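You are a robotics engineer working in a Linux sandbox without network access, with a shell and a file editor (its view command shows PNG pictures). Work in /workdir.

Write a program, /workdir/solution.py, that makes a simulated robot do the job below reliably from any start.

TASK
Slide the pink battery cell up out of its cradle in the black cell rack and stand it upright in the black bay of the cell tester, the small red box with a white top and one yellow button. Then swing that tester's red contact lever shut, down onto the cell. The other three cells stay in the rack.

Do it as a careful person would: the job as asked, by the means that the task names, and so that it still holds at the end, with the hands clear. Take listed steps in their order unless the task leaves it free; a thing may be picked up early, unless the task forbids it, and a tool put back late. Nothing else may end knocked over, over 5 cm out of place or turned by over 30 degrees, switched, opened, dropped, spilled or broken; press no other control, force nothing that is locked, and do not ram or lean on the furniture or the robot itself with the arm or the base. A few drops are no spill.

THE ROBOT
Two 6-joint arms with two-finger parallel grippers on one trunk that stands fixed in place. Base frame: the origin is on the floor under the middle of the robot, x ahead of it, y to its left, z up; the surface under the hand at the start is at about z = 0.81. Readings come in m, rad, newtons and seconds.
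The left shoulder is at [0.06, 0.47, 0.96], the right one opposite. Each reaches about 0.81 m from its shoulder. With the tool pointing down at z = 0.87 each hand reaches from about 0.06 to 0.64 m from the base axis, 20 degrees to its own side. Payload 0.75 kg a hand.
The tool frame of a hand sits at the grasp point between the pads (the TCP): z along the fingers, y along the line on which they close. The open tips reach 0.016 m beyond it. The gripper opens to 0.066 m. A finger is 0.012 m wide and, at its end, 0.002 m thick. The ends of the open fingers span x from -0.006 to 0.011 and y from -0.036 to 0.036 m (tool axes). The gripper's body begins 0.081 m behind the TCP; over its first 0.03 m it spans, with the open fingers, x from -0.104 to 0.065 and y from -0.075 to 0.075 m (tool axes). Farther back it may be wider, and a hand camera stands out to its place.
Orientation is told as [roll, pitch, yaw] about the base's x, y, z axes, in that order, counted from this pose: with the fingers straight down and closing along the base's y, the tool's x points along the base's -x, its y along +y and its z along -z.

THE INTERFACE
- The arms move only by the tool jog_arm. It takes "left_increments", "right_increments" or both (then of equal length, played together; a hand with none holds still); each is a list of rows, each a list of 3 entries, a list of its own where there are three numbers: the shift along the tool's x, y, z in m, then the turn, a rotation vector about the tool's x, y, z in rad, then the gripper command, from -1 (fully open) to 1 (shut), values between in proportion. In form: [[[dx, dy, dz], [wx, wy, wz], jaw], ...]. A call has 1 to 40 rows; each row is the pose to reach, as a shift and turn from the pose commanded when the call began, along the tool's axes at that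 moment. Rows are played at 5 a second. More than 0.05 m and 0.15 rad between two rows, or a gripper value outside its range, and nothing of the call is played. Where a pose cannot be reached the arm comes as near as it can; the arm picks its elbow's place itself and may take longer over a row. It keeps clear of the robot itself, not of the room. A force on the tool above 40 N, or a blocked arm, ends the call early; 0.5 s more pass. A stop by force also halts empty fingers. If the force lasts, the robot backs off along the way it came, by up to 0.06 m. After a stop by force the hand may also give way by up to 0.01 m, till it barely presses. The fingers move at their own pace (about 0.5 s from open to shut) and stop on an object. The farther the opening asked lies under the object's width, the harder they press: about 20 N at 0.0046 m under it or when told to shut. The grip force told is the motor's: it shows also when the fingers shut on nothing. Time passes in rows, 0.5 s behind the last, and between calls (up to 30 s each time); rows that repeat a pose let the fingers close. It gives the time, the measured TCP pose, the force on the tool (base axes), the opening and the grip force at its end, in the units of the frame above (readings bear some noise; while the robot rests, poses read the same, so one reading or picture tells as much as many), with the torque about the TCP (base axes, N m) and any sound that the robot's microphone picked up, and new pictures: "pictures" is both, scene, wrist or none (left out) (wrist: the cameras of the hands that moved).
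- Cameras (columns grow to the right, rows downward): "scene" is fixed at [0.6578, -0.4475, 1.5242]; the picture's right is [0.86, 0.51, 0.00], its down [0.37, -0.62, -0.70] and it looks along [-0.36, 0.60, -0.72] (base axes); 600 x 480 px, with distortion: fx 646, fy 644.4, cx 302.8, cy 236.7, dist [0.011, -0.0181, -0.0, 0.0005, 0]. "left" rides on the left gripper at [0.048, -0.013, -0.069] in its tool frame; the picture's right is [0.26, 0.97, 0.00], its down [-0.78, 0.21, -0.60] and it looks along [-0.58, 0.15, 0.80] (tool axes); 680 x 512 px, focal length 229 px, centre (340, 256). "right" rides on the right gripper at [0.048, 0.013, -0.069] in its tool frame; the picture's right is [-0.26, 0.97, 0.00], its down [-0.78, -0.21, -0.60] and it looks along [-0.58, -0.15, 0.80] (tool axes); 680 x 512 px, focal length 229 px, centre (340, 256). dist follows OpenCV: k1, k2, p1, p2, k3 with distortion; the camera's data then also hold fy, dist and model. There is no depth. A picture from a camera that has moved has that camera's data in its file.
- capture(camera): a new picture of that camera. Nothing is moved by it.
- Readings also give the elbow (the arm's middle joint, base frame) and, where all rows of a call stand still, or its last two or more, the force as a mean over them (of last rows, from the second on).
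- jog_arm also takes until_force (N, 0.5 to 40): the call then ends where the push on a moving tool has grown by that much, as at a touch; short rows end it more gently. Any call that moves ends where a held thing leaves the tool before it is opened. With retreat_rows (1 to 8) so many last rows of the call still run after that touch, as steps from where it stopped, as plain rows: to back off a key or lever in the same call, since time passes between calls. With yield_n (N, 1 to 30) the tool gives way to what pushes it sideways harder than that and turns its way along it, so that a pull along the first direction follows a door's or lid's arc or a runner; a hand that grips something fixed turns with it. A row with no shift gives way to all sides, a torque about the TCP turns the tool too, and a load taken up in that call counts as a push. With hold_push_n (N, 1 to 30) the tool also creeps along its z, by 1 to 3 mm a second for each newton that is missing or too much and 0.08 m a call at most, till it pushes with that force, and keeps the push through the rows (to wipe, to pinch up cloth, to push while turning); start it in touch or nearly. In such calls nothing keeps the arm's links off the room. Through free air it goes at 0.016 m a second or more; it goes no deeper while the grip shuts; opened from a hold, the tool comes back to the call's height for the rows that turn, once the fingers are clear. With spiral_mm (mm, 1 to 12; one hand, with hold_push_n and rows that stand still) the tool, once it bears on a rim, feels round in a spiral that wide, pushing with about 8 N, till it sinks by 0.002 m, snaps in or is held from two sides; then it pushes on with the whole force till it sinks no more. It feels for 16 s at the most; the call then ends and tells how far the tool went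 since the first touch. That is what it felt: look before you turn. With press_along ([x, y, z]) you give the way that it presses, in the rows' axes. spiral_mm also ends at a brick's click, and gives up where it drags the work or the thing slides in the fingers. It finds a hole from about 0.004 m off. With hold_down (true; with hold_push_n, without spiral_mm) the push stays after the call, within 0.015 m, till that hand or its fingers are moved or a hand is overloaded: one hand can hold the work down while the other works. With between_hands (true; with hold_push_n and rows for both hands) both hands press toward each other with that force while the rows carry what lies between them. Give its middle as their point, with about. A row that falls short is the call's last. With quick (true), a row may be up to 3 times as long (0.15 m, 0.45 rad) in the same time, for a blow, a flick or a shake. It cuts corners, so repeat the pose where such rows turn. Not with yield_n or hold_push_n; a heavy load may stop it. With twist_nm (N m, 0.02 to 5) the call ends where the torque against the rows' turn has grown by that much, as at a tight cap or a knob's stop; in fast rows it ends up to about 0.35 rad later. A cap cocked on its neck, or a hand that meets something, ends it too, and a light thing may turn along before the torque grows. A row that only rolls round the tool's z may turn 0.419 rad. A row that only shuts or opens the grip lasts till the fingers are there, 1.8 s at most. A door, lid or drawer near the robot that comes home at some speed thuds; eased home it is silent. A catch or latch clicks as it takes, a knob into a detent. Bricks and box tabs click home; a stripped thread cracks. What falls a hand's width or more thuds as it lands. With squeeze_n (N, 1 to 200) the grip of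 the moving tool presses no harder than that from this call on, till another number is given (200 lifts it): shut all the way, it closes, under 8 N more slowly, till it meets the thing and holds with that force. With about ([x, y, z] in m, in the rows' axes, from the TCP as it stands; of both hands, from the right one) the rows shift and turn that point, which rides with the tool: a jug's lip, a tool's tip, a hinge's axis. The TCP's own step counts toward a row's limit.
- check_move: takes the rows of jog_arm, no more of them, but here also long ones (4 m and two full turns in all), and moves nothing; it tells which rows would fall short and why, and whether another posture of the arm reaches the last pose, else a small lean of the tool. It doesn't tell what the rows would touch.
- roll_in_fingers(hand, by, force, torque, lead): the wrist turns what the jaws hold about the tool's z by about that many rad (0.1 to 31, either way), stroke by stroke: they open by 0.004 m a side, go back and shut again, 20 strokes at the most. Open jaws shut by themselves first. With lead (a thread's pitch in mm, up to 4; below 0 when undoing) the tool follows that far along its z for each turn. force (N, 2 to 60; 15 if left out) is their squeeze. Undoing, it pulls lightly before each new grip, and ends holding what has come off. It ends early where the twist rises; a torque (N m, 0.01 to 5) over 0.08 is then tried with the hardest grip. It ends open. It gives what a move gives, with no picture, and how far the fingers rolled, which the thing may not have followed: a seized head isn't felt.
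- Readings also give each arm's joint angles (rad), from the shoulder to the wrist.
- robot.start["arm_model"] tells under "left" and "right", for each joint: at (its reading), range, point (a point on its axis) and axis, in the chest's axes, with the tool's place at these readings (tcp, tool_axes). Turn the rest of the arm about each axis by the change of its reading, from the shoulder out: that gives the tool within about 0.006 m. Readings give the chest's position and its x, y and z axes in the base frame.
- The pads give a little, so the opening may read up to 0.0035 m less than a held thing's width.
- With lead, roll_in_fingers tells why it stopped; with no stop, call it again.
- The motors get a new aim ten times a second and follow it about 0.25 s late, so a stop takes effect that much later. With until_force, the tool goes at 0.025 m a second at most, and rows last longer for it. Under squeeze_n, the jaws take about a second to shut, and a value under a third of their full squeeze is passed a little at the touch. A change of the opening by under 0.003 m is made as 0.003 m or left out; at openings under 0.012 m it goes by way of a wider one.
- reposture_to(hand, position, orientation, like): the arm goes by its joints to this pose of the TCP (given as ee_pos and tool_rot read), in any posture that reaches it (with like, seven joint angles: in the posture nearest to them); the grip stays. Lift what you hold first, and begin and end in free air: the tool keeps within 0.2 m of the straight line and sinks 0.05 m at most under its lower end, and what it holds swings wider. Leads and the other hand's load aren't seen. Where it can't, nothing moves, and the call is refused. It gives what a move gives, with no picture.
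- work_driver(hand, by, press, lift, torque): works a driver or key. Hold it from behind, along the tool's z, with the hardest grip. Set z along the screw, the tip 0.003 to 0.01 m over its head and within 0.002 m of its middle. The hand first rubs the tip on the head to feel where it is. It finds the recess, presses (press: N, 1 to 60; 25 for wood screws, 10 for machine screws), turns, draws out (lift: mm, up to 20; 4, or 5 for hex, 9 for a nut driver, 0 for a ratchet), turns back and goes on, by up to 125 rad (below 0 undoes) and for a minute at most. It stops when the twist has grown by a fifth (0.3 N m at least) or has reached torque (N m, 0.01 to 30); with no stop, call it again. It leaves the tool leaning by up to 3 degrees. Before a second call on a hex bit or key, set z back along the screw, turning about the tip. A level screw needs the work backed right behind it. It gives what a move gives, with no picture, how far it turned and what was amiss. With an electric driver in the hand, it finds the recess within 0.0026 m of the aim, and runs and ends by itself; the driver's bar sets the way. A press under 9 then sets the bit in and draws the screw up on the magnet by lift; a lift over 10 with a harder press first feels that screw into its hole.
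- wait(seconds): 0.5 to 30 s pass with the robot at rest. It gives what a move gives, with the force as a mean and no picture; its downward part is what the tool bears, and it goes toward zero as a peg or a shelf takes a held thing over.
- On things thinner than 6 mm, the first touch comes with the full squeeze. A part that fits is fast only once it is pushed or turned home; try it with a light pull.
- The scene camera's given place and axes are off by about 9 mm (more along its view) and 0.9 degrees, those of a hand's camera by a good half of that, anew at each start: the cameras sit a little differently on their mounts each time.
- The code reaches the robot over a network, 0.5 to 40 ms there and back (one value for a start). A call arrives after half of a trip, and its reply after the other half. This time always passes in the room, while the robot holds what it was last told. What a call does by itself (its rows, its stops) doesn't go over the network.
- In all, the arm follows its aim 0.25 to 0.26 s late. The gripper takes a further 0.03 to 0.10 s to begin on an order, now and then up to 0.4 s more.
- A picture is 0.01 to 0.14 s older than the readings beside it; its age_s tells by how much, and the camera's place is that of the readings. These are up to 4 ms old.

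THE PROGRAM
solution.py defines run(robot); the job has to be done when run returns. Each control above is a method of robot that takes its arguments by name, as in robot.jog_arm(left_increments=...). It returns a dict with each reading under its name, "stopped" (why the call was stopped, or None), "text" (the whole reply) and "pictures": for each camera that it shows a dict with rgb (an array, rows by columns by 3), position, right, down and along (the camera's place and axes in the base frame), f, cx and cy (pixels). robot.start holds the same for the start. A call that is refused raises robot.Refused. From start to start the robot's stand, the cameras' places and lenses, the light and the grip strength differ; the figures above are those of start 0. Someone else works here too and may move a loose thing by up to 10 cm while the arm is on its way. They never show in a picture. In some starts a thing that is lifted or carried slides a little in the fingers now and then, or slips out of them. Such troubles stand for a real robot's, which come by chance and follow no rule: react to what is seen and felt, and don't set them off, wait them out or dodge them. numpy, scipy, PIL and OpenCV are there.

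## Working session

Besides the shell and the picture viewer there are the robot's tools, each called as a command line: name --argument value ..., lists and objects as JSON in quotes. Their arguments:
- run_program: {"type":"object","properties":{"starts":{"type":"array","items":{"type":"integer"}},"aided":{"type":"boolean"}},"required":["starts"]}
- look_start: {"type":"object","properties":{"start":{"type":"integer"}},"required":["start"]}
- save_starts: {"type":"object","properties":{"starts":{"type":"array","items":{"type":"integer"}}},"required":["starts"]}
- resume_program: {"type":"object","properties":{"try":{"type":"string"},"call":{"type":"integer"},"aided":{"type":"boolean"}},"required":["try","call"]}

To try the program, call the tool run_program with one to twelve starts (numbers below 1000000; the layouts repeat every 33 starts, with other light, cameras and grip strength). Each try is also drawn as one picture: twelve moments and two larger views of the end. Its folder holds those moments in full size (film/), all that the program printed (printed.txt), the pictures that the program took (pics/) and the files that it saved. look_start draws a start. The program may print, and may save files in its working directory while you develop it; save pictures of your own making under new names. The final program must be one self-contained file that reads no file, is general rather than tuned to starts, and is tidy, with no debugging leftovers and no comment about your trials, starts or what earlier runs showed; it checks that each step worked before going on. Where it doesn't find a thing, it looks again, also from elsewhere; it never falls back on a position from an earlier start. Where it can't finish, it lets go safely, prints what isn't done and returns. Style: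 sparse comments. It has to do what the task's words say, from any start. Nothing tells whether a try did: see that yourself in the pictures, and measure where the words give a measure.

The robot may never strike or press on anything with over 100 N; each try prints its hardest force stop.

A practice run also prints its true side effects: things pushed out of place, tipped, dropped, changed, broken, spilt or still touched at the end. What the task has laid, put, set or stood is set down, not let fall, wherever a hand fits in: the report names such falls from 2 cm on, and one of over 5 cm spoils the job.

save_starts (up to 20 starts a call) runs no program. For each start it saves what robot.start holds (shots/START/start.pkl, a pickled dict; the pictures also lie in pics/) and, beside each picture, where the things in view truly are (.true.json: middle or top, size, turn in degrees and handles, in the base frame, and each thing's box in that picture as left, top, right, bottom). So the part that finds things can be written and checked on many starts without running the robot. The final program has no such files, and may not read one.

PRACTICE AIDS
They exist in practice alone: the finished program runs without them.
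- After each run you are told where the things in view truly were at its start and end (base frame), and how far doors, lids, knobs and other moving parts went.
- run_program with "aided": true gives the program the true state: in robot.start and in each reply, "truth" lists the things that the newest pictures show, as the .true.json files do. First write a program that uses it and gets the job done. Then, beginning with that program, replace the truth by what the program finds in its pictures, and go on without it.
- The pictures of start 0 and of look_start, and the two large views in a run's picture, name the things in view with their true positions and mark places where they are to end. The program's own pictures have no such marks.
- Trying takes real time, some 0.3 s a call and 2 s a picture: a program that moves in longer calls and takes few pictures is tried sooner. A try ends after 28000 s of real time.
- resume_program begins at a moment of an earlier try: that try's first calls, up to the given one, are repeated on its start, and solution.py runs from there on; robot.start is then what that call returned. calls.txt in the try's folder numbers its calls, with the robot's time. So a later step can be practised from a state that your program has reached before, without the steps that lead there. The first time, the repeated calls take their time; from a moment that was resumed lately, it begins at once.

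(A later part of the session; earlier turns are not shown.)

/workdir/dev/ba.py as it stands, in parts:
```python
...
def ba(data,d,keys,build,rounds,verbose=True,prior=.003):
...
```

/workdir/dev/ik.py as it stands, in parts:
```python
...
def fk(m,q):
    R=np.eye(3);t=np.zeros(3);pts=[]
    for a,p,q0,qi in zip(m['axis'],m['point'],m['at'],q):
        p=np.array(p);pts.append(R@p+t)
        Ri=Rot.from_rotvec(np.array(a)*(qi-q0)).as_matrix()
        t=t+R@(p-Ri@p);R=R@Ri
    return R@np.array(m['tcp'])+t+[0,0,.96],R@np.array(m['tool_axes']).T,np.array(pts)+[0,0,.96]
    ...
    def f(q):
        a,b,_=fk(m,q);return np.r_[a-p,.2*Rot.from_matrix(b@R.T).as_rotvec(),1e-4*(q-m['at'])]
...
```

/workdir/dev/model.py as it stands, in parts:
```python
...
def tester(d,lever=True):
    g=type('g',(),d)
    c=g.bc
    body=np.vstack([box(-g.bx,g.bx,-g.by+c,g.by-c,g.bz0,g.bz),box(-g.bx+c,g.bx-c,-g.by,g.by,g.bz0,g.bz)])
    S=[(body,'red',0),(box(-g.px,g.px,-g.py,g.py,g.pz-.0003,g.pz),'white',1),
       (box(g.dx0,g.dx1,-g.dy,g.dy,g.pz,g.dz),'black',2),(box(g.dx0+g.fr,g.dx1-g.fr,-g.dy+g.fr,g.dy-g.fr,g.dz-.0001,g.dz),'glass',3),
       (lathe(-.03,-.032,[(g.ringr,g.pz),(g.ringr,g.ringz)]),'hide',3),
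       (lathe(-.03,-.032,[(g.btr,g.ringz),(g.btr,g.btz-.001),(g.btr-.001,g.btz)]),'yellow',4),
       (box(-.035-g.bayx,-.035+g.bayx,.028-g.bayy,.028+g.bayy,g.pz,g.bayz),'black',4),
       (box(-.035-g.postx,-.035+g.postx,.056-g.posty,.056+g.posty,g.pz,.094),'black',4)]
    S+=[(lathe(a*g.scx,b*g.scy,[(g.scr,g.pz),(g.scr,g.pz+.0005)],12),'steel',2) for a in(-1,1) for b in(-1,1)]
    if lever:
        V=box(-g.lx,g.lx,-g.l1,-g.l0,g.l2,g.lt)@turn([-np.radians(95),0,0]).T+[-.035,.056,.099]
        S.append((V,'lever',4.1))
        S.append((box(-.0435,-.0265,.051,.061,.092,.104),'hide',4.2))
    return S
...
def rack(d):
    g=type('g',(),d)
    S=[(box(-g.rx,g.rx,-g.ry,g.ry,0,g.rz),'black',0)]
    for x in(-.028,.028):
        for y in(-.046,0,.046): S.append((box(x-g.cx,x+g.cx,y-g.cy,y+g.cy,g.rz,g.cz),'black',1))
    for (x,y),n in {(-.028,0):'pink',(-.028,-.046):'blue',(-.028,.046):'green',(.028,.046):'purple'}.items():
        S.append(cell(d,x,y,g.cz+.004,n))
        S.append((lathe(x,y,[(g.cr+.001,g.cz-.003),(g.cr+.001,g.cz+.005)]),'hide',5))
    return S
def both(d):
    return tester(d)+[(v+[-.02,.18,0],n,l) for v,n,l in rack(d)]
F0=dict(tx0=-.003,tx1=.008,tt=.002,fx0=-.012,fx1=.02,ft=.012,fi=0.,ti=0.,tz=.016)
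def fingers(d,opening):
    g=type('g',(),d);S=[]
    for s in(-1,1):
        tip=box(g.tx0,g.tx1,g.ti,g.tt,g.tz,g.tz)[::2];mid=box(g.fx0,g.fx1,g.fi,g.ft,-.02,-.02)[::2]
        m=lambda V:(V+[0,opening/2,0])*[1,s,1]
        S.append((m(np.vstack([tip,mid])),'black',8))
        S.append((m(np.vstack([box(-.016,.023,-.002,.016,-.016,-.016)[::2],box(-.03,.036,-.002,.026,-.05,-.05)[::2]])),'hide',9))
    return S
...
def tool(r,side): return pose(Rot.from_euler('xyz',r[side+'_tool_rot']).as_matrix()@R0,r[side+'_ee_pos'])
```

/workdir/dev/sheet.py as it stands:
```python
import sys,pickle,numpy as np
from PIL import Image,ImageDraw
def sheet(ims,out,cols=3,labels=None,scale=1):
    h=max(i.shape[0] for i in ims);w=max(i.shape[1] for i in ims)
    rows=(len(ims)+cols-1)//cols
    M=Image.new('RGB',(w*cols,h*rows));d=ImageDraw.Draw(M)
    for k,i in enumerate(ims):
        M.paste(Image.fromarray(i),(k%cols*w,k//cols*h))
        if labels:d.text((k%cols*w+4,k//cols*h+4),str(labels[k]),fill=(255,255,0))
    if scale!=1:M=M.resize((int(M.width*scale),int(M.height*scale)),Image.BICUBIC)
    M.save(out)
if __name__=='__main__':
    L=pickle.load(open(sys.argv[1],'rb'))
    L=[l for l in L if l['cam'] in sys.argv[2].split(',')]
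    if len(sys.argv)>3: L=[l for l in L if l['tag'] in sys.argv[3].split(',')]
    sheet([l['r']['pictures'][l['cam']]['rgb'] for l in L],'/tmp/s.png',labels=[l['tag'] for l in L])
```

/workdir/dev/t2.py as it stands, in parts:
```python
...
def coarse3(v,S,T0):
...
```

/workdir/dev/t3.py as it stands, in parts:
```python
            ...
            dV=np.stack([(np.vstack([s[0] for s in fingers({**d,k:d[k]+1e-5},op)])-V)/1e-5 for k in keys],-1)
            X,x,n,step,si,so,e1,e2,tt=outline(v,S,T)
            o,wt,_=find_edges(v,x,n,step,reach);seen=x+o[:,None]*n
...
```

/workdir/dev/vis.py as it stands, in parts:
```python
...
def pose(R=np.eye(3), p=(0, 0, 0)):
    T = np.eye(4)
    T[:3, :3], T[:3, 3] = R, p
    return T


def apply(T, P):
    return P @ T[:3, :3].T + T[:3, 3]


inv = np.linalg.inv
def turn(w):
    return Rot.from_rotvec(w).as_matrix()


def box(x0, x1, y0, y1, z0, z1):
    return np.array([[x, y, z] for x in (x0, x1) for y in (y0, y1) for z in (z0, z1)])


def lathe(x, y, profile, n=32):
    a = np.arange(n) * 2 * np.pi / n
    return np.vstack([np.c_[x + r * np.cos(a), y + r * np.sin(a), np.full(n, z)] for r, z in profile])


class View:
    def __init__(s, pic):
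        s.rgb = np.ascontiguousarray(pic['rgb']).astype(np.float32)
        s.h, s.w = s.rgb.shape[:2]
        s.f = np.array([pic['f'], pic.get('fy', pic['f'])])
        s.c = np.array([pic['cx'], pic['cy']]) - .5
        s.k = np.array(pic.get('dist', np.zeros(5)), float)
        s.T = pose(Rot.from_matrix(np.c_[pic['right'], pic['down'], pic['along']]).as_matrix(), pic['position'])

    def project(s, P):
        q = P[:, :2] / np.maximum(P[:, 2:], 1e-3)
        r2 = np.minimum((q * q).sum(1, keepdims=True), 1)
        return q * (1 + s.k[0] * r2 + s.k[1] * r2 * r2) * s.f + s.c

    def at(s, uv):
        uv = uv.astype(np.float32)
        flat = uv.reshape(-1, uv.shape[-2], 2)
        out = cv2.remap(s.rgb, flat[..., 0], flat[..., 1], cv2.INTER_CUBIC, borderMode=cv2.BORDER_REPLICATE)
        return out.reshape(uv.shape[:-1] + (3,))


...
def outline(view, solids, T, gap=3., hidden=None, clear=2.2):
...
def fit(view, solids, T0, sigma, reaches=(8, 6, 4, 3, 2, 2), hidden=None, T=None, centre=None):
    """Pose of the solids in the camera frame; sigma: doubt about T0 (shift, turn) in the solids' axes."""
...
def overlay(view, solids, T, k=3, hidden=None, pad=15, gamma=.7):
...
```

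```bash
cd /workdir; cat > dev/t4.py <<'E'
import pickle,numpy as np,sys
sys.path.insert(0,'/workdir/dev')
from scipy.spatial.transform import Rotation as Rot
np.set_printoptions(precision=2,suppress=True,linewidth=200)
from ik import fk
I=[0,1,3,4,5,6]
def jac(m,q):
    p,R,_=fk(m,q);J=[]
    for j in I:
        d=np.zeros(7);d[j]=1e-5;p2,R2,_=fk(m,q+d);J.append(np.r_[p2-p,Rot.from_matrix(R2@R.T).as_rotvec()]/1e-5)
    return np.array(J).T
if __name__=='__main__':
  for n in(1,5):
    m=pickle.load(open(f'/workdir/shots/{n}/start.pkl','rb'))['arm_model']['left']
    st=pickle.load(open(f'/workdir/runs/004_start{n}/steps.pkl','rb'))
    q0=np.array(st[0][1]['left_joint angles']);qc=q0.copy();E=[];TA=[];DQ=[];prev=q0
    print(q0, (fk(m,q0)[0]-st[0][1]['left_ee_pos'])*1e3)
    for k,(d,r) in enumerate(st):
        q=np.array(r['left_joint angles'])
        if k: qc[I]+=np.linalg.solve(jac(m,qc),np.r_[d,0,0,0])
        tau=jac(m,q).T@np.r_[r['left_force'],r['left_torque']]
        E.append((qc-q)[I]);TA.append(tau);DQ.append((q-prev)[I]);prev=q
    E,TA,DQ=map(np.array,(E,TA,DQ))
    for j in range(6):
        a=np.polyfit(E[:,j],TA[:,j],1)
        up=DQ[:,j]>.0025;dn=DQ[:,j]<-.0025
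        print(j,'kp %.1f res %.2f'%(a[0],np.std(TA[:,j]-np.polyval(a,E[:,j]))),'tau up %.2f(%.2f) dn %.2f(%.2f)'%(TA[up,j].mean(),TA[up,j].std(),TA[dn,j].mean(),TA[dn,j].std()),'e up %.1f(%.1f) dn %.1f(%.1f)'%(E[up,j].mean()*1e3,E[up,j].std()*1e3,E[dn,j].mean()*1e3,E[dn,j].std()*1e3),up.sum(),dn.sum())
E
python3 dev/t4.py 2>&1 | grep -v Warn; sed -i 's/X,x,n,step,si,so,e1,e2,tt=outline(v,S,T)/o=outline(v,S,T)\n            if o is None: continue\n            X,x,n,step,si,so,e1,e2,tt=o/' dev/t3.py;  sed -i 's/box(-.016,.023,-.002,.016,-.016,-.016)\[::2\],box(-.03,.036,-.002,.026,-.05,-.05)/box(-.011,.02,.0,.014,-.018,-.018)[::2],box(-.022,.028,.0,.022,-.04,-.04)/' dev/model.py; python3 dev/t3.py
```

```text
[ 1.02  0.68  0.    1.44 -1.48  0.78  1.92] [ 0.61  0.06 -0.01]
0 kp -254.7 res 1.75 tau up 1.79(0.62) dn -0.12(1.94) e up 3.5(0.8) dn -2.4(0.4) 7 9
1 kp -129.7 res 0.99 tau up -0.99(0.37) dn 3.96(0.86) e up 2.4(0.7) dn -39.8(1.2) 5 2
2 kp -348.0 res 0.71 tau up -2.91(0.25) dn 3.76(0.29) e up 17.1(1.7) dn -0.8(1.7) 14 14
3 kp 146.5 res 0.63 tau up 0.90(0.41) dn -0.20(0.67) e up -2.5(1.0) dn -7.8(1.2) 16 17
4 kp 19.0 res 1.69 tau up -0.10(2.68) dn -0.01(2.20) e up -2.2(0.4) dn -10.2(0.7) 6 7
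5 kp 11.3 res 0.05 tau up 0.07(0.02) dn -0.04(0.03) e up 6.1(1.8) dn 1.5(1.9) 24 24
[ 1.07  0.81  0.    1.17 -1.35  0.84  1.75] [-0.3  -0.37  0.53]
0 kp -307.0 res 2.21 tau up 1.41(1.32) dn 0.02(2.77) e up 2.8(0.7) dn -0.8(0.7) 6 7
1 kp -109.9 res 1.17 tau up -0.53(0.52) dn 2.86(0.32) e up 4.6(1.8) dn -38.5(1.1) 4 4
2 kp -306.9 res 1.14 tau up -2.95(0.23) dn 3.57(1.28) e up 14.8(2.9) dn -2.8(4.0) 13 18
3 kp 137.3 res 0.59 tau up 0.95(0.31) dn -0.37(0.42) e up 2.5(1.3) dn -3.4(1.3) 14 17
4 kp 82.9 res 2.23 tau up 0.41(3.14) dn -1.24(2.94) e up 0.5(1.0) dn -8.2(0.5) 5 8
5 kp 6.6 res 0.03 tau up 0.04(0.02) dn -0.04(0.02) e up 4.9(2.5) dn -2.8(2.3) 21 23
[array([ 0.0477, -0.0112, -0.0699]), array([ 0.0479, -0.0115, -0.0695])] [0.0661, 0.0429, 0.0258, 0.0179, 0.0061]
[array([ 0.0483,  0.0136, -0.068 ]), array([ 0.0482,  0.0136, -0.068 ])] [0.0661, 0.0429, 0.0258, 0.0179, 0.0061]
[array([ 0.0474, -0.0113, -0.0697]), array([ 0.0475, -0.0113, -0.0698])] [0.0659, 0.0429, 0.0259, 0.0181, 0.0059]
[array([ 0.0481,  0.0134, -0.0682]), array([ 0.0481,  0.0135, -0.0683])] [0.0659, 0.0429, 0.0259, 0.0181, 0.0059]
0.97 0.74 tx0=-0.89(0.48) tx1=9.00(0.48) fx0=-13.54(0.49) fx1=16.25(0.48) ft=17.48(0.18) fi=3.50(0.05) ti=0.11(0.02) tt=1.69(0.05)
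[ 0.    0.38 -0.7  -0.18 -0.06  0.05] [4.02 3.53 4.86 3.59 4.11 5.35] [10.64  8.51 12.17 10.9  12.88 12.95]
[0.95 0.76 0.98 0.74] [[ -2.9  -1.8  -5.   -1.8  -1.3  -0.6]
 [ -2.3  -0.7  -0.1   3.5   3.6 -10. ]
 [ -2.8  -5.3  -6.7  -0.7  -0.8  -0.4]
 [ -1.2  -1.3   1.7  -2.1  -4.6   2.8]]
```

View /tmp/s.png

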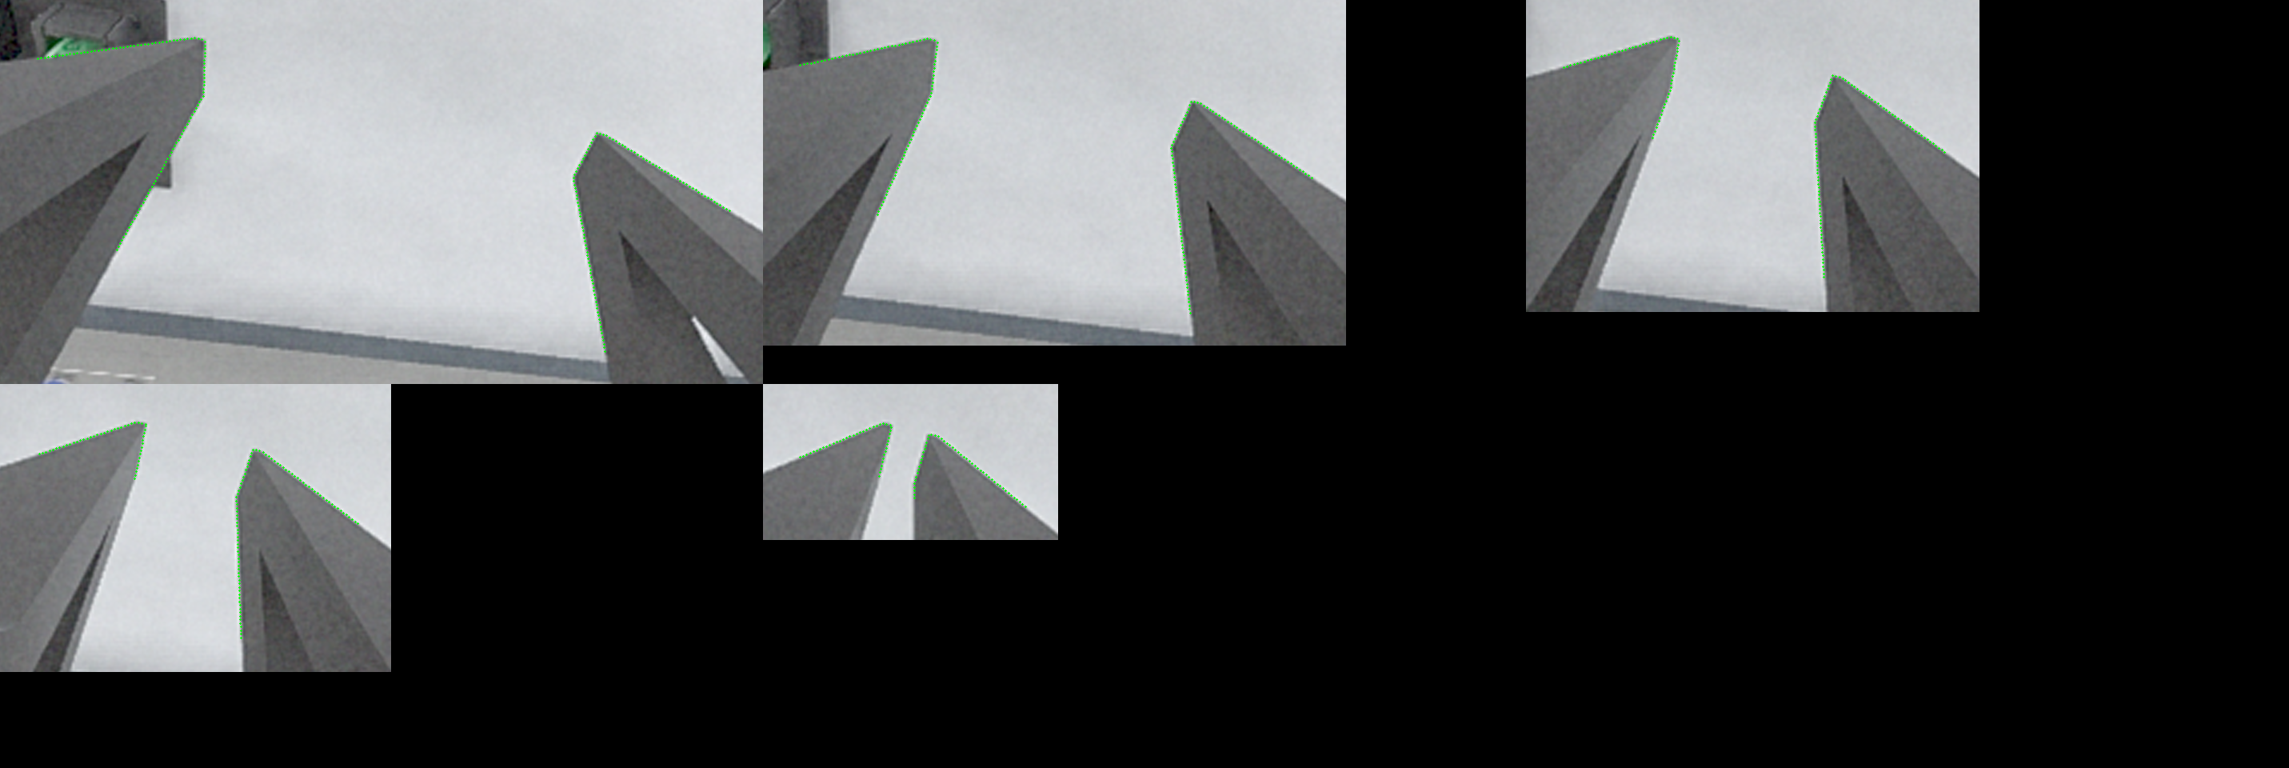

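```bash
cd /workdir; python3 - <<'E'
import re
s=open('dev/model.py').read()
s=s.replace("F0=dict(tx0=-.003,tx1=.008,tt=.002,fx0=-.012,fx1=.02,ft=.012,fi=0.,ti=0.,tz=.016)","F0=dict(tx0=-.0009,tx1=.009,tt=.0017,fx0=-.0135,fx1=.01625,ft=.0175,fi=.0035,ti=.0001,tz=.016)")
s=s.replace("box(-.011,.02,.0,.014,-.018,-.018)[::2],box(-.022,.028,.0,.022,-.04,-.04)","box(-.014,.017,.002,.018,-.018,-.018)[::2],box(-.024,.024,.003,.027,-.04,-.04)")
s+='''
def finger_mask(v,Tct,opening,grow=5):
    m=np.zeros((v.h,v.w),np.uint8)
    for s in(-1,1):
        V=np.vstack([box(-.001,.009,0,.002,.016,.016),box(-.014,.017,.0035,.018,-.02,-.02)])
        V2=np.vstack([box(-.014,.017,.0035,.018,-.02,-.02),box(-.022,.027,.005,.028,-.046,-.046),box(-.022,.02,.005,.03,-.066,-.066)])
        for W in(V,V2):
            uv=v.project(apply(Tct,(W+[0,opening/2,0])*[1,s,1]))
            cv2.fillConvexPoly(m,cv2.convexHull(np.round(uv).astype(np.int32)),1)
    return cv2.dilate(m,np.ones((2*grow+1,)*2,np.uint8))>0
'''
s=s.replace("(lathe(-.03,-.032,[(g.ringr,g.pz),(g.ringr,g.ringz)]),'hide',3)","(lathe(-.03,-.032,[(g.ringr,g.pz),(g.ringr,g.ringz)]),'steel',3)")
s=s.replace("S.append((lathe(x,y,[(g.cr+.001,g.cz-.003),(g.cr+.001,g.cz+.005)]),'hide',5))","S.append((lathe(x,y,[(g.cr+.001,g.cz-.003),(g.cr+.001,g.cz+.005)]),'hide',4))")
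open('dev/model.py','w').write(s)
E
cat > dev/t5.py <<'E'
import sys,pickle,json;sys.path.insert(0,'/workdir/dev')
from model import *
from sheet import sheet
from t2 import coarse3
from t1 import coarse
from ba import ba
scene,d=pickle.load(open('/workdir/dev/scenefits2.pkl','rb'))
d.update(btr=.009,btz=.037,ringr=.012,ringz=.031,ctop=.0725)
for k in('pz','bz0','bayz','dz','rz','cz'):d[k]+=.0015
data=[];meta=[]
for run,n,y in(('004_start1',1,0),('004_start5',5,-.05),('003_start2',2,-.05)):
    s=pickle.load(open(f'/workdir/shots/{n}/start.pkl','rb'));mount={}
    for c in('left','right'):
        v=View(s['pictures'][c]);T0=inv(v.T)@tool(s,c);S=fingers(F0,s[c+'_opening'])
        mount[c],sh=fit(v,S,T0,[.004]*3+[.006]*3,reaches=(4,3,2,2),T=coarse3(v,S,T0))
    for l in pickle.load(open(f'/workdir/runs/{run}/log.pkl','rb')):
        c=l['cam']
        if c=='scene' or l['tag'].startswith('jaw'):continue
        v=View(l['r']['pictures'][c]);hid=finger_mask(v,mount[c],l['last'][c+'_opening'])
        Tr=tool(l['last'],c);Tw=pose(p=[.57,y,.81]);T0=mount[c]@inv(Tr)@Tw;S=both(d)
        best=(-1,)
        for k in range(12):
            rng=np.random.default_rng(k)
            T=mount[c]@inv(Tr@pose(turn(rng.normal(size=3)*.025*(k>0)),rng.normal(size=3)*.004*(k>0)))@Tw
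            T,sh=fit(v,S,T,[.03]*3+[.1]*3,reaches=(16,12,10,8,6,4,3,2,2),hidden=hid)
            if sh>best[0]:best=(sh,T)
            if sh>.6:break
        sh,T=best
        data.append((l['r']['pictures'][c],T,run+l['tag'],hid));meta.append((run,l['tag'],c,Tr,mount[c],Tw,sh,k))
print([(round(m[6],2),m[7]) for m in meta])
pickle.dump((data,meta,d),open('/workdir/dev/handfits.pkl','wb'))
E
time python3 dev/t5.py | sed 's/np.float64//g'
```

```text
[((0.84), 0), ((0.76), 0), ((0.71), 4), ((0.48), 11), ((0.78), 0), ((0.79), 3), ((0.68), 3), ((0.3), 11), ((0.3), 11), ((0.29), 11), ((0.3), 11), ((0.3), 11), ((0.33), 11), ((0.32), 11), ((0.41), 11), ((0.32), 11), ((0.31), 11), ((0.34), 11), ((0.3), 11), ((0.31), 11), ((0.35), 11), ((0.32), 11), ((0.35), 11), ((0.33), 11), ((0.33), 11), ((0.31), 11), ((0.32), 11), ((0.32), 11), ((0.34), 11), ((0.37), 11), ((0.37), 11), ((0.37), 11), ((0.37), 11), ((0.32), 11), ((0.31), 11), ((0.25), 11), ((0.24), 11), ((0.33), 11), ((0.8), 3), ((0.3), 11), ((0.31), 11), ((0.82), 0), ((0.77), 0), ((0.66), 0), ((0.59), 11), ((0.77), 0), ((0.81), 0), ((0.7), 0), ((0.67), 4), ((0.63), 0), ((0.61), 0), ((0.62), 0), ((0.63), 0), ((0.66), 0), ((0.64), 0), ((0.61), 0), ((0.59), 11), ((0.61), 4), ((0.64), 0), ((0.68), 0), ((0.69), 0), ((0.68), 0), ((0.69), 0), ((0.68), 0), ((0.67), 0), ((0.67), 0), ((0.66), 0), ((0.66), 0), ((0.67), 0), ((0.71), 0), ((0.61), 0), ((0.59), 11), ((0.61), 4), ((0.66), 0), ((0.68), 0), ((0.65), 0), ((0.66), 0), ((0.65), 0), ((0.66), 0), ((0.71), 0), ((0.63), 0), ((0.58), 11), ((0.87), 0), ((0.65), 0), ((0.62), 0), ((0.66), 0), ((0.66), 0), ((0.87), 0)]
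real	1m24.087s
user	1m23.837s
sys	0m0.276s
```

```bash
cd /workdir; cat > dev/t6.py <<'E'
import sys,pickle,json;sys.path.insert(0,'/workdir/dev')
from model import *
from sheet import sheet
data,meta,d=pickle.load(open('/workdir/dev/handfits.pkl','rb'))
np.set_printoptions(precision=1,suppress=True,linewidth=200)
for i,(x,m) in enumerate(zip(data,meta)):
    if m[6]>.55 and not m[1].startswith('step'):
        Tt=m[5]@inv(x[1])@m[4]
        print(i,m[0],m[1],m[2],'true-read mm',(Tt[:3,3]-m[3][:3,3])*1e3,'deg',np.degrees(Rot.from_matrix(Tt[:3,:3]@m[3][:3,:3].T).as_rotvec()))
ims=[]
for i in(7,48):
    v=View(data[i][0]);m=meta[i]
    ims.append(overlay(v,both(d),m[4]@inv(m[3])@m[5],k=2,hidden=data[i][3]));ims.append(overlay(v,both(d),data[i][1],k=2,hidden=data[i][3]))
sheet(ims,'/tmp/s.png',cols=2,scale=.8)
E
python3 dev/t6.py
```

```text
0 004_start1 t right true-read mm [ 0.8 -1.6 -0.4] deg [ 2.7  2.  -3.1]
1 004_start1 t right true-read mm [ 2.1 -3.9 -0.8] deg [ 3.1  2.1 -3. ]
2 004_start1 t right true-read mm [ 2.4 -5.8 -3.4] deg [ 3.1  1.9 -2.8]
4 004_start1 t left true-read mm [ 0.6 -7.5  4. ] deg [ 1.5 -2.4 -0.5]
5 004_start1 t left true-read mm [ -3.4 -11.4   4.5] deg [ 1.1 -2.  -1.9]
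6 004_start1 t left true-read mm [ -5.1 -14.9   7.7] deg [ 0.3 -2.5 -2.5]
38 004_start1 r left true-read mm [ -1.9 -13.3   6.4] deg [ 0.7 -2.2 -2.5]
41 004_start5 t right true-read mm [-0.8  2.   3.5] deg [-0.7 -0.   3. ]
42 004_start5 t right true-read mm [-1.6  1.5  2.8] deg [-1.5 -0.1  2.3]
43 004_start5 t right true-read mm [-2.4 -1.4 -0.4] deg [-2.   1.1  1.9]
44 004_start5 t right true-read mm [-2.2 -2.  -1.5] deg [-2.5  1.1  1.3]
45 004_start5 t left true-read mm [ 0.9 -2.9  3.2] deg [ 2.3 -1.  -3.1]
46 004_start5 t left true-read mm [-0.9 -2.9  2.7] deg [ 2.9 -1.5 -3.2]
47 004_start5 t left true-read mm [-1.6 -3.5  2.4] deg [ 3.4 -1.1 -2.6]
48 004_start5 t left true-read mm [-2.1 -3.9  2.7] deg [ 3.5 -1.1 -2.4]
79 004_start5 r left true-read mm [-0.7 -4.4  3. ] deg [ 3.5 -0.9 -2.9]
80 004_start5 r left true-read mm [-3.5 -4.8  2.3] deg [ 3.5 -0.9 -2.3]
81 004_start5 r left true-read mm [-3.3 -4.7  1.7] deg [ 3.5 -0.5 -2.1]
82 003_start2 look left true-read mm [ 0.1 -2.7  5.1] deg [ 0.2 -0.4 -2.3]
83 003_start2 pre left true-read mm [-4.1 -4.3  2.3] deg [ 1.3  0.2 -1.9]
84 003_start2 pre2 left true-read mm [-4.9 -4.   2.1] deg [ 1.3  0.2 -2.1]
85 003_start2 bay1 left true-read mm [-2.3 -3.5  4.9] deg [ 1.3  0.1 -2.3]
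86 003_start2 bay2 left true-read mm [-2.9 -3.7  4.6] deg [ 1.4 -0.  -2.2]
87 003_start2 obs right true-read mm [-1.3  2.8  1.3] deg [-0.8 -2.2  2.7]
```

View /tmp/s.png

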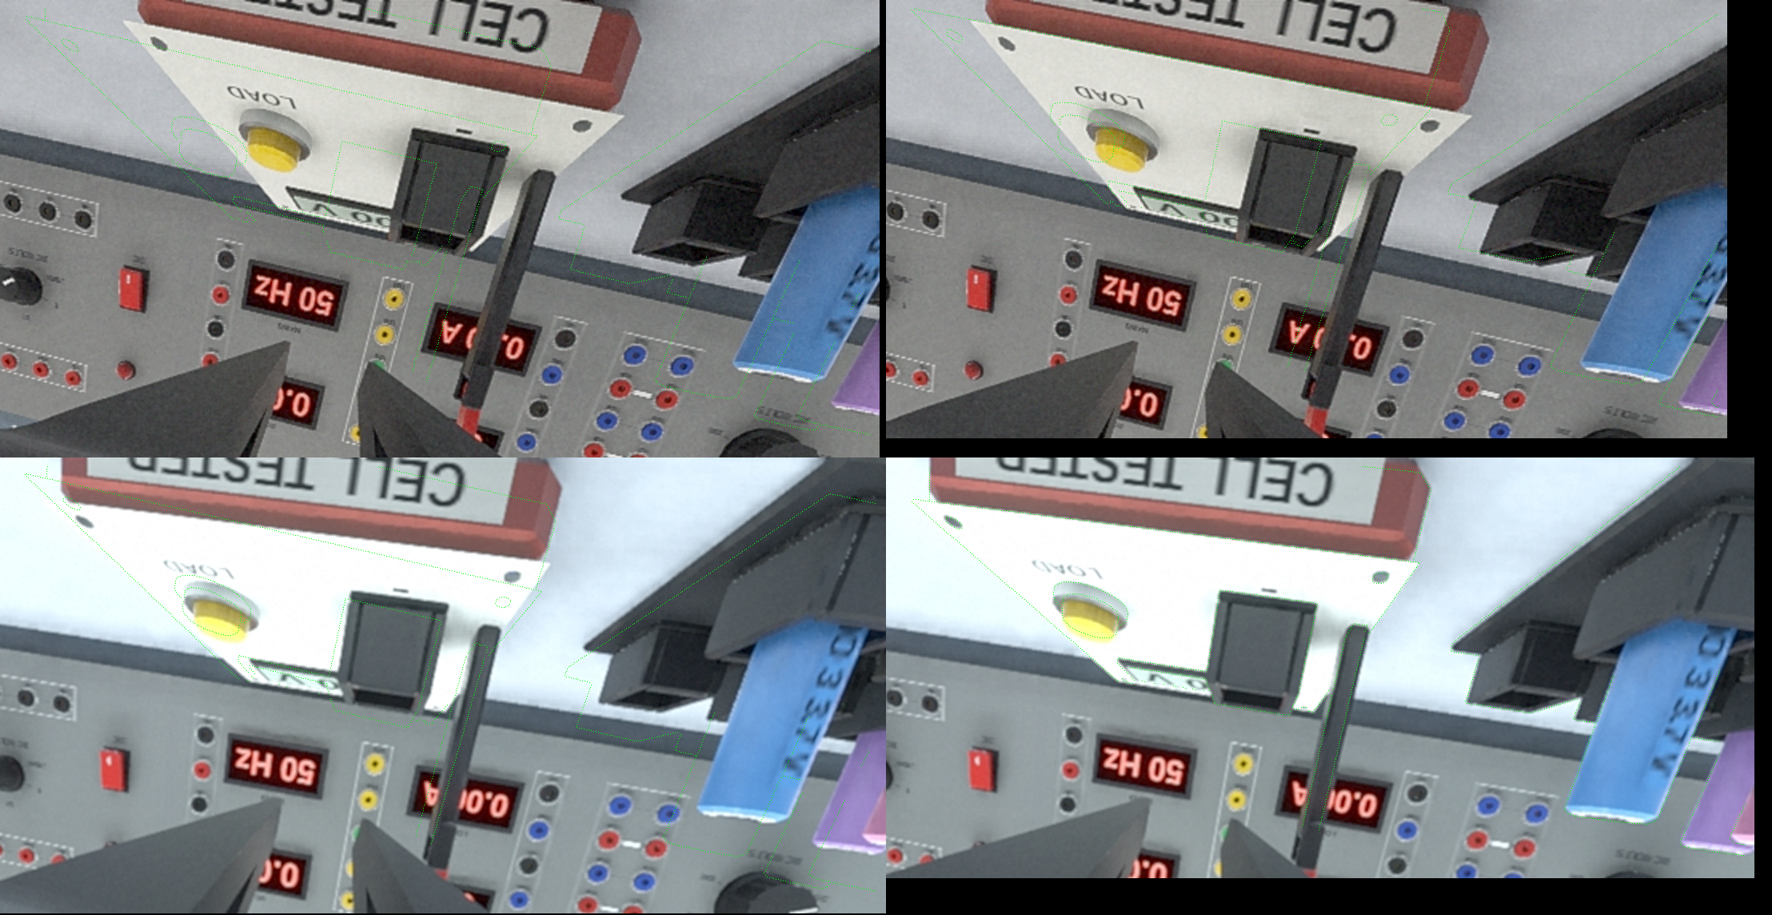

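```bash
cd /workdir; cat >> dev/vis.py <<'E'


def contrast(view, soft, o, T, shifts, k):
    """How well the outline o matches the picture for each shift of the solids."""
    X, _, n, step = (a[::max(1, len(o[0]) // 200)] for a in o[:4])
    u = step / np.linalg.norm(step, axis=1, keepdims=True)
    P = apply(T, X)[None] + (shifts @ T[:3, :3].T)[:, None]
    x = view.project(P.reshape(-1, 3)).reshape(len(shifts), -1, 2)
    d = view.at(x - k * n, soft) - view.at(x + k * n, soft)
    g = np.clip((d * u).sum(2) / np.linalg.norm(step, axis=1) * 1.5, -1, 1)
    return g.mean(1)


def search(view, solids, T0, span, hidden=None):
    o = outline(view, solids, T0, hidden=hidden)
    if o is None:
        return T0, 0
    px = np.median(apply(T0, o[0])[:, 2]) / view.f[0]
    g = np.linspace(-span, span, 13)
    k = max(2, (g[1] - g[0]) / px * .7)
    shifts = np.stack(np.meshgrid(g, g, g), -1).reshape(-1, 3)
    score = contrast(view, cv2.GaussianBlur(view.rgb, (0, 0), k / 2), o, T0, shifts, k)
    return T0 @ pose(p=shifts[score.argmax()]), score.max()
E
python3 - <<'E'
s=open('/workdir/dev/vis.py').read()
s=s.replace("def at(s, uv):","def at(s, uv, img=None):").replace("cv2.remap(s.rgb, flat[..., 0], flat[..., 1], cv2.INTER_CUBIC,","cv2.remap(s.rgb if img is None else img, flat[..., 0], flat[..., 1], cv2.INTER_CUBIC if img is None else cv2.INTER_NEAREST,")
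open('/workdir/dev/vis.py','w').write(s)
s=open('/workdir/dev/t5.py').read()
a=s.index("        best=(-1,)");b=s.index("        data.append")
s=s[:a]+"""        T,k=search(v,S,T0,.021,hid);T,sh=fit(v,S,T,[.01]*3+[.06]*3,reaches=(12,10,8,6,4,3,2,2),hidden=hid);k=round(float(k),2)
"""+s[b:]
open('/workdir/dev/t5.py','w').write(s)
E
time python3 dev/t5.py | sed 's/np.float64//g'
```

```text
[((0.88), 0.31), ((0.76), 0.28), ((0.26), 0.27), ((0.24), 0.23), ((0.77), 0.48), ((0.79), 0.37), ((0.68), 0.44), ((0.64), 0.39), ((0.62), 0.47), ((0.63), 0.48), ((0.61), 0.48), ((0.62), 0.47), ((0.66), 0.39), ((0.65), 0.39), ((0.61), 0.39), ((0.59), 0.39), ((0.59), 0.41), ((0.63), 0.38), ((0.64), 0.37), ((0.62), 0.35), ((0.64), 0.37), ((0.64), 0.39), ((0.65), 0.38), ((0.67), 0.39), ((0.65), 0.4), ((0.63), 0.42), ((0.64), 0.4), ((0.66), 0.41), ((0.66), 0.41), ((0.59), 0.38), ((0.59), 0.41), ((0.58), 0.37), ((0.6), 0.4), ((0.64), 0.37), ((0.64), 0.42), ((0.57), 0.44), ((0.59), 0.46), ((0.62), 0.42), ((0.79), 0.42), ((0.66), 0.31), ((0.42), 0.3), ((0.82), 0.53), ((0.77), 0.59), ((0.66), 0.49), ((0.59), 0.44), ((0.77), 0.27), ((0.81), 0.31), ((0.68), 0.29), ((0.22), 0.26), ((0.52), 0.29), ((0.61), 0.33), ((0.62), 0.3), ((0.63), 0.31), ((0.23), 0.29), ((0.19), 0.25), ((0.18), 0.24), ((0.18), 0.23), ((0.19), 0.25), ((0.22), 0.26), ((0.2), 0.26), ((0.21), 0.24), ((0.2), 0.27), ((0.22), 0.28), ((0.23), 0.29), ((0.23), 0.31), ((0.24), 0.31), ((0.22), 0.32), ((0.23), 0.32), ((0.25), 0.31), ((0.23), 0.27), ((0.22), 0.23), ((0.25), 0.25), ((0.23), 0.24), ((0.21), 0.24), ((0.21), 0.25), ((0.23), 0.29), ((0.21), 0.29), ((0.2), 0.28), ((0.23), 0.31), ((0.39), 0.3), ((0.19), 0.3), ((0.31), 0.31), ((0.87), 0.46), ((0.32), 0.38), ((0.63), 0.4), ((0.66), 0.45), ((0.66), 0.46), ((0.87), 0.34)]
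real	0m17.764s
user	0m17.394s
sys	0m0.807s
```

```bash
cd /workdir; python3 - <<'E'
s=open('/workdir/dev/vis.py').read()
s=s[:s.index("def contrast(")]+'''def contrast(view, o, T, moves, k):
    """How well the outline o matches the picture for each small move (shift, turn) of the solids."""
    X, _, n, step = (a[::max(1, len(o[0]) // 150)] for a in o[:4])
    mid = X.mean(0)
    P = (X - mid) @ turn(moves[:, 3:]).transpose(0, 2, 1) + mid + moves[:, None, :3]
    x = view.project(apply(T, P.reshape(-1, 3))).reshape(len(moves), -1, 2)
    soft = view.soft(k)
    d = view.at(x - k * n, soft) - view.at(x + k * n, soft)
    g = 1.5 * (d * step).sum(2) / (step * step).sum(1)
    return np.clip(g, -1, 1).mean(1), mid


def search(view, solids, T0, sigma, hidden=None):
    """Random search about T0 that narrows down on the best matches."""
    o = outline(view, solids, T0, hidden=hidden)
    if o is None:
        return T0, 0
    rng = np.random.default_rng(0)
    sigma = np.asarray(sigma, float)
    px = sigma[:3].max() * view.f[0] / np.median(apply(T0, o[0])[:, 2])
    best = np.zeros((1, 6))
    for width, count in ((1, 2000), (.4, 1000), (.2, 1000), (.1, 600)):
        moves = np.vstack([best, best[rng.integers(len(best), size=count)] + rng.normal(size=(count, 6)) * np.maximum(sigma * width, [0] * 3 + [.012] * 3)])
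        score, mid = contrast(view, o, T0, moves, int(np.clip(px * width * .4, 2, 9)))
        best = moves[np.argsort(-score)[:int(40 * width) + 4]]
    return T0 @ pose(turn(best[0, 3:]), mid + best[0, :3]) @ pose(p=-mid), score.max()
'''
s=s.replace("    def project(s, P):","""    def soft(s, k):
        if k not in s.blurred:
            s.blurred[k] = cv2.GaussianBlur(s.rgb, (0, 0), k / 2)
        return s.blurred[k]

    def project(s, P):""").replace("        s.h, s.w =","        s.blurred = {}\n        s.h, s.w =")
open('/workdir/dev/vis.py','w').write(s)
s=open('/workdir/dev/t5.py').read()
s=s.replace("search(v,S,T0,.021,hid)","search(v,S,T0,[.01]*3+[.04]*3,hid)").replace("reaches=(12,10,8,6,4,3,2,2)","reaches=(8,6,4,3,2,2)").replace("print([(round(m[6],2),m[7]) for m in meta])","print(' '.join('%.2f/%.2f'%m[6:8] for m in meta))")
open('/workdir/dev/t5.py','w').write(s)
E
time python3 dev/t5.py
```

```text
0.82/0.81 0.76/0.78 0.71/0.58 0.63/0.55 0.78/0.70 0.79/0.62 0.68/0.58 0.64/0.51 0.62/0.54 0.63/0.53 0.61/0.55 0.62/0.52 0.66/0.52 0.66/0.50 0.60/0.58 0.59/0.55 0.60/0.53 0.63/0.51 0.64/0.50 0.62/0.50 0.64/0.55 0.64/0.58 0.65/0.51 0.67/0.51 0.65/0.54 0.63/0.51 0.63/0.57 0.66/0.50 0.66/0.54 0.60/0.58 0.59/0.55 0.58/0.49 0.60/0.59 0.64/0.50 0.64/0.51 0.57/0.48 0.59/0.52 0.61/0.51 0.79/0.59 0.66/0.45 0.62/0.40 0.82/0.85 0.77/0.83 0.66/0.64 0.59/0.63 0.77/0.75 0.81/0.68 0.70/0.62 0.66/0.52 0.63/0.55 0.61/0.57 0.62/0.58 0.63/0.57 0.66/0.57 0.65/0.58 0.60/0.57 0.59/0.57 0.61/0.55 0.64/0.53 0.68/0.58 0.69/0.51 0.68/0.53 0.69/0.56 0.68/0.55 0.67/0.52 0.67/0.57 0.66/0.57 0.66/0.56 0.67/0.56 0.71/0.53 0.61/0.58 0.57/0.59 0.61/0.60 0.66/0.51 0.68/0.55 0.65/0.55 0.67/0.54 0.65/0.56 0.67/0.56 0.71/0.66 0.63/0.57 0.58/0.55 0.87/0.79 0.65/0.61 0.62/0.57 0.66/0.69 0.66/0.64 0.87/0.70
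real	0m19.183s
user	0m34.655s
sys	0m0.787s
```

```bash
cd /workdir; cat > dev/t7.py <<'E'
import sys,pickle,json;sys.path.insert(0,'/workdir/dev')
from model import *
from sheet import sheet
from ba import ba
data,meta,d=pickle.load(open('/workdir/dev/handfits.pkl','rb'))
scene,_=pickle.load(open('/workdir/dev/scenefits2.pkl','rb'))
idx=[i for i,m in enumerate(meta) if not m[1].startswith('step') or i%5==0]
D=[data[i] for i in idx]
d.update(pz=.029,px=.07,py=.06)
keys=[k for k in d if k not in('pz','px','py','l0')]
d,Ts=ba(D,d,keys,both,[4,4,3,3,3,2,2,2,2])
pickle.dump(d,open('/workdir/dev/dims.pkl','wb'))
sheet([overlay(View(D[i][0]),both(d),Ts[i],k=3,hidden=D[i][3])[:750,:1500] for i in (2,7,-7)],'/tmp/s.png',cols=1,scale=1)
E
python3 dev/t7.py
```

```text
share [0.9  0.91 0.82 0.77 0.8  0.88 0.91 0.82 0.88 0.82 0.82 0.84 0.8  0.88
 0.84 0.79 0.7  0.9  0.89 0.79 0.77 0.78 0.83 0.81 0.78 0.85 0.83 0.84
 0.81 0.74 0.78 0.67 0.75 0.71 0.85 0.79 0.74 0.84 0.88 0.81]
bx=68.48(0.10) by=59.83(0.04) bc=3.16(0.11) bz=27.48(2.31) bz0=11.78(0.07) bayx=13.81(0.03) bayy=13.94(0.02) bayz=52.88(0.03) postx=4.50(0.06) posty=3.34(0.02) dx0=25.94(0.08) dx1=57.14(0.32) dy=42.97(0.10) dz=31.57(0.06) fr=2.87(0.12) btr=9.01(0.04) btz=38.48(0.04) ringr=12.39(0.03) ringz=32.31(0.04) scx=64.34(0.04) scy=53.87(0.04) scr=1.84(0.03) rx=48.14(0.05) ry=68.29(0.03) rz=4.27(0.06) cx=13.86(0.06) cy=13.82(0.03) cz=26.72(0.04) cr=9.13(0.01) ctop=71.43(0.05) cb=0.19(0.10) cbz=1.11(0.58) lx=4.67(0.15) lt=3.62(0.09) l1=43.18(0.19) l2=-0.83(0.09)
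```

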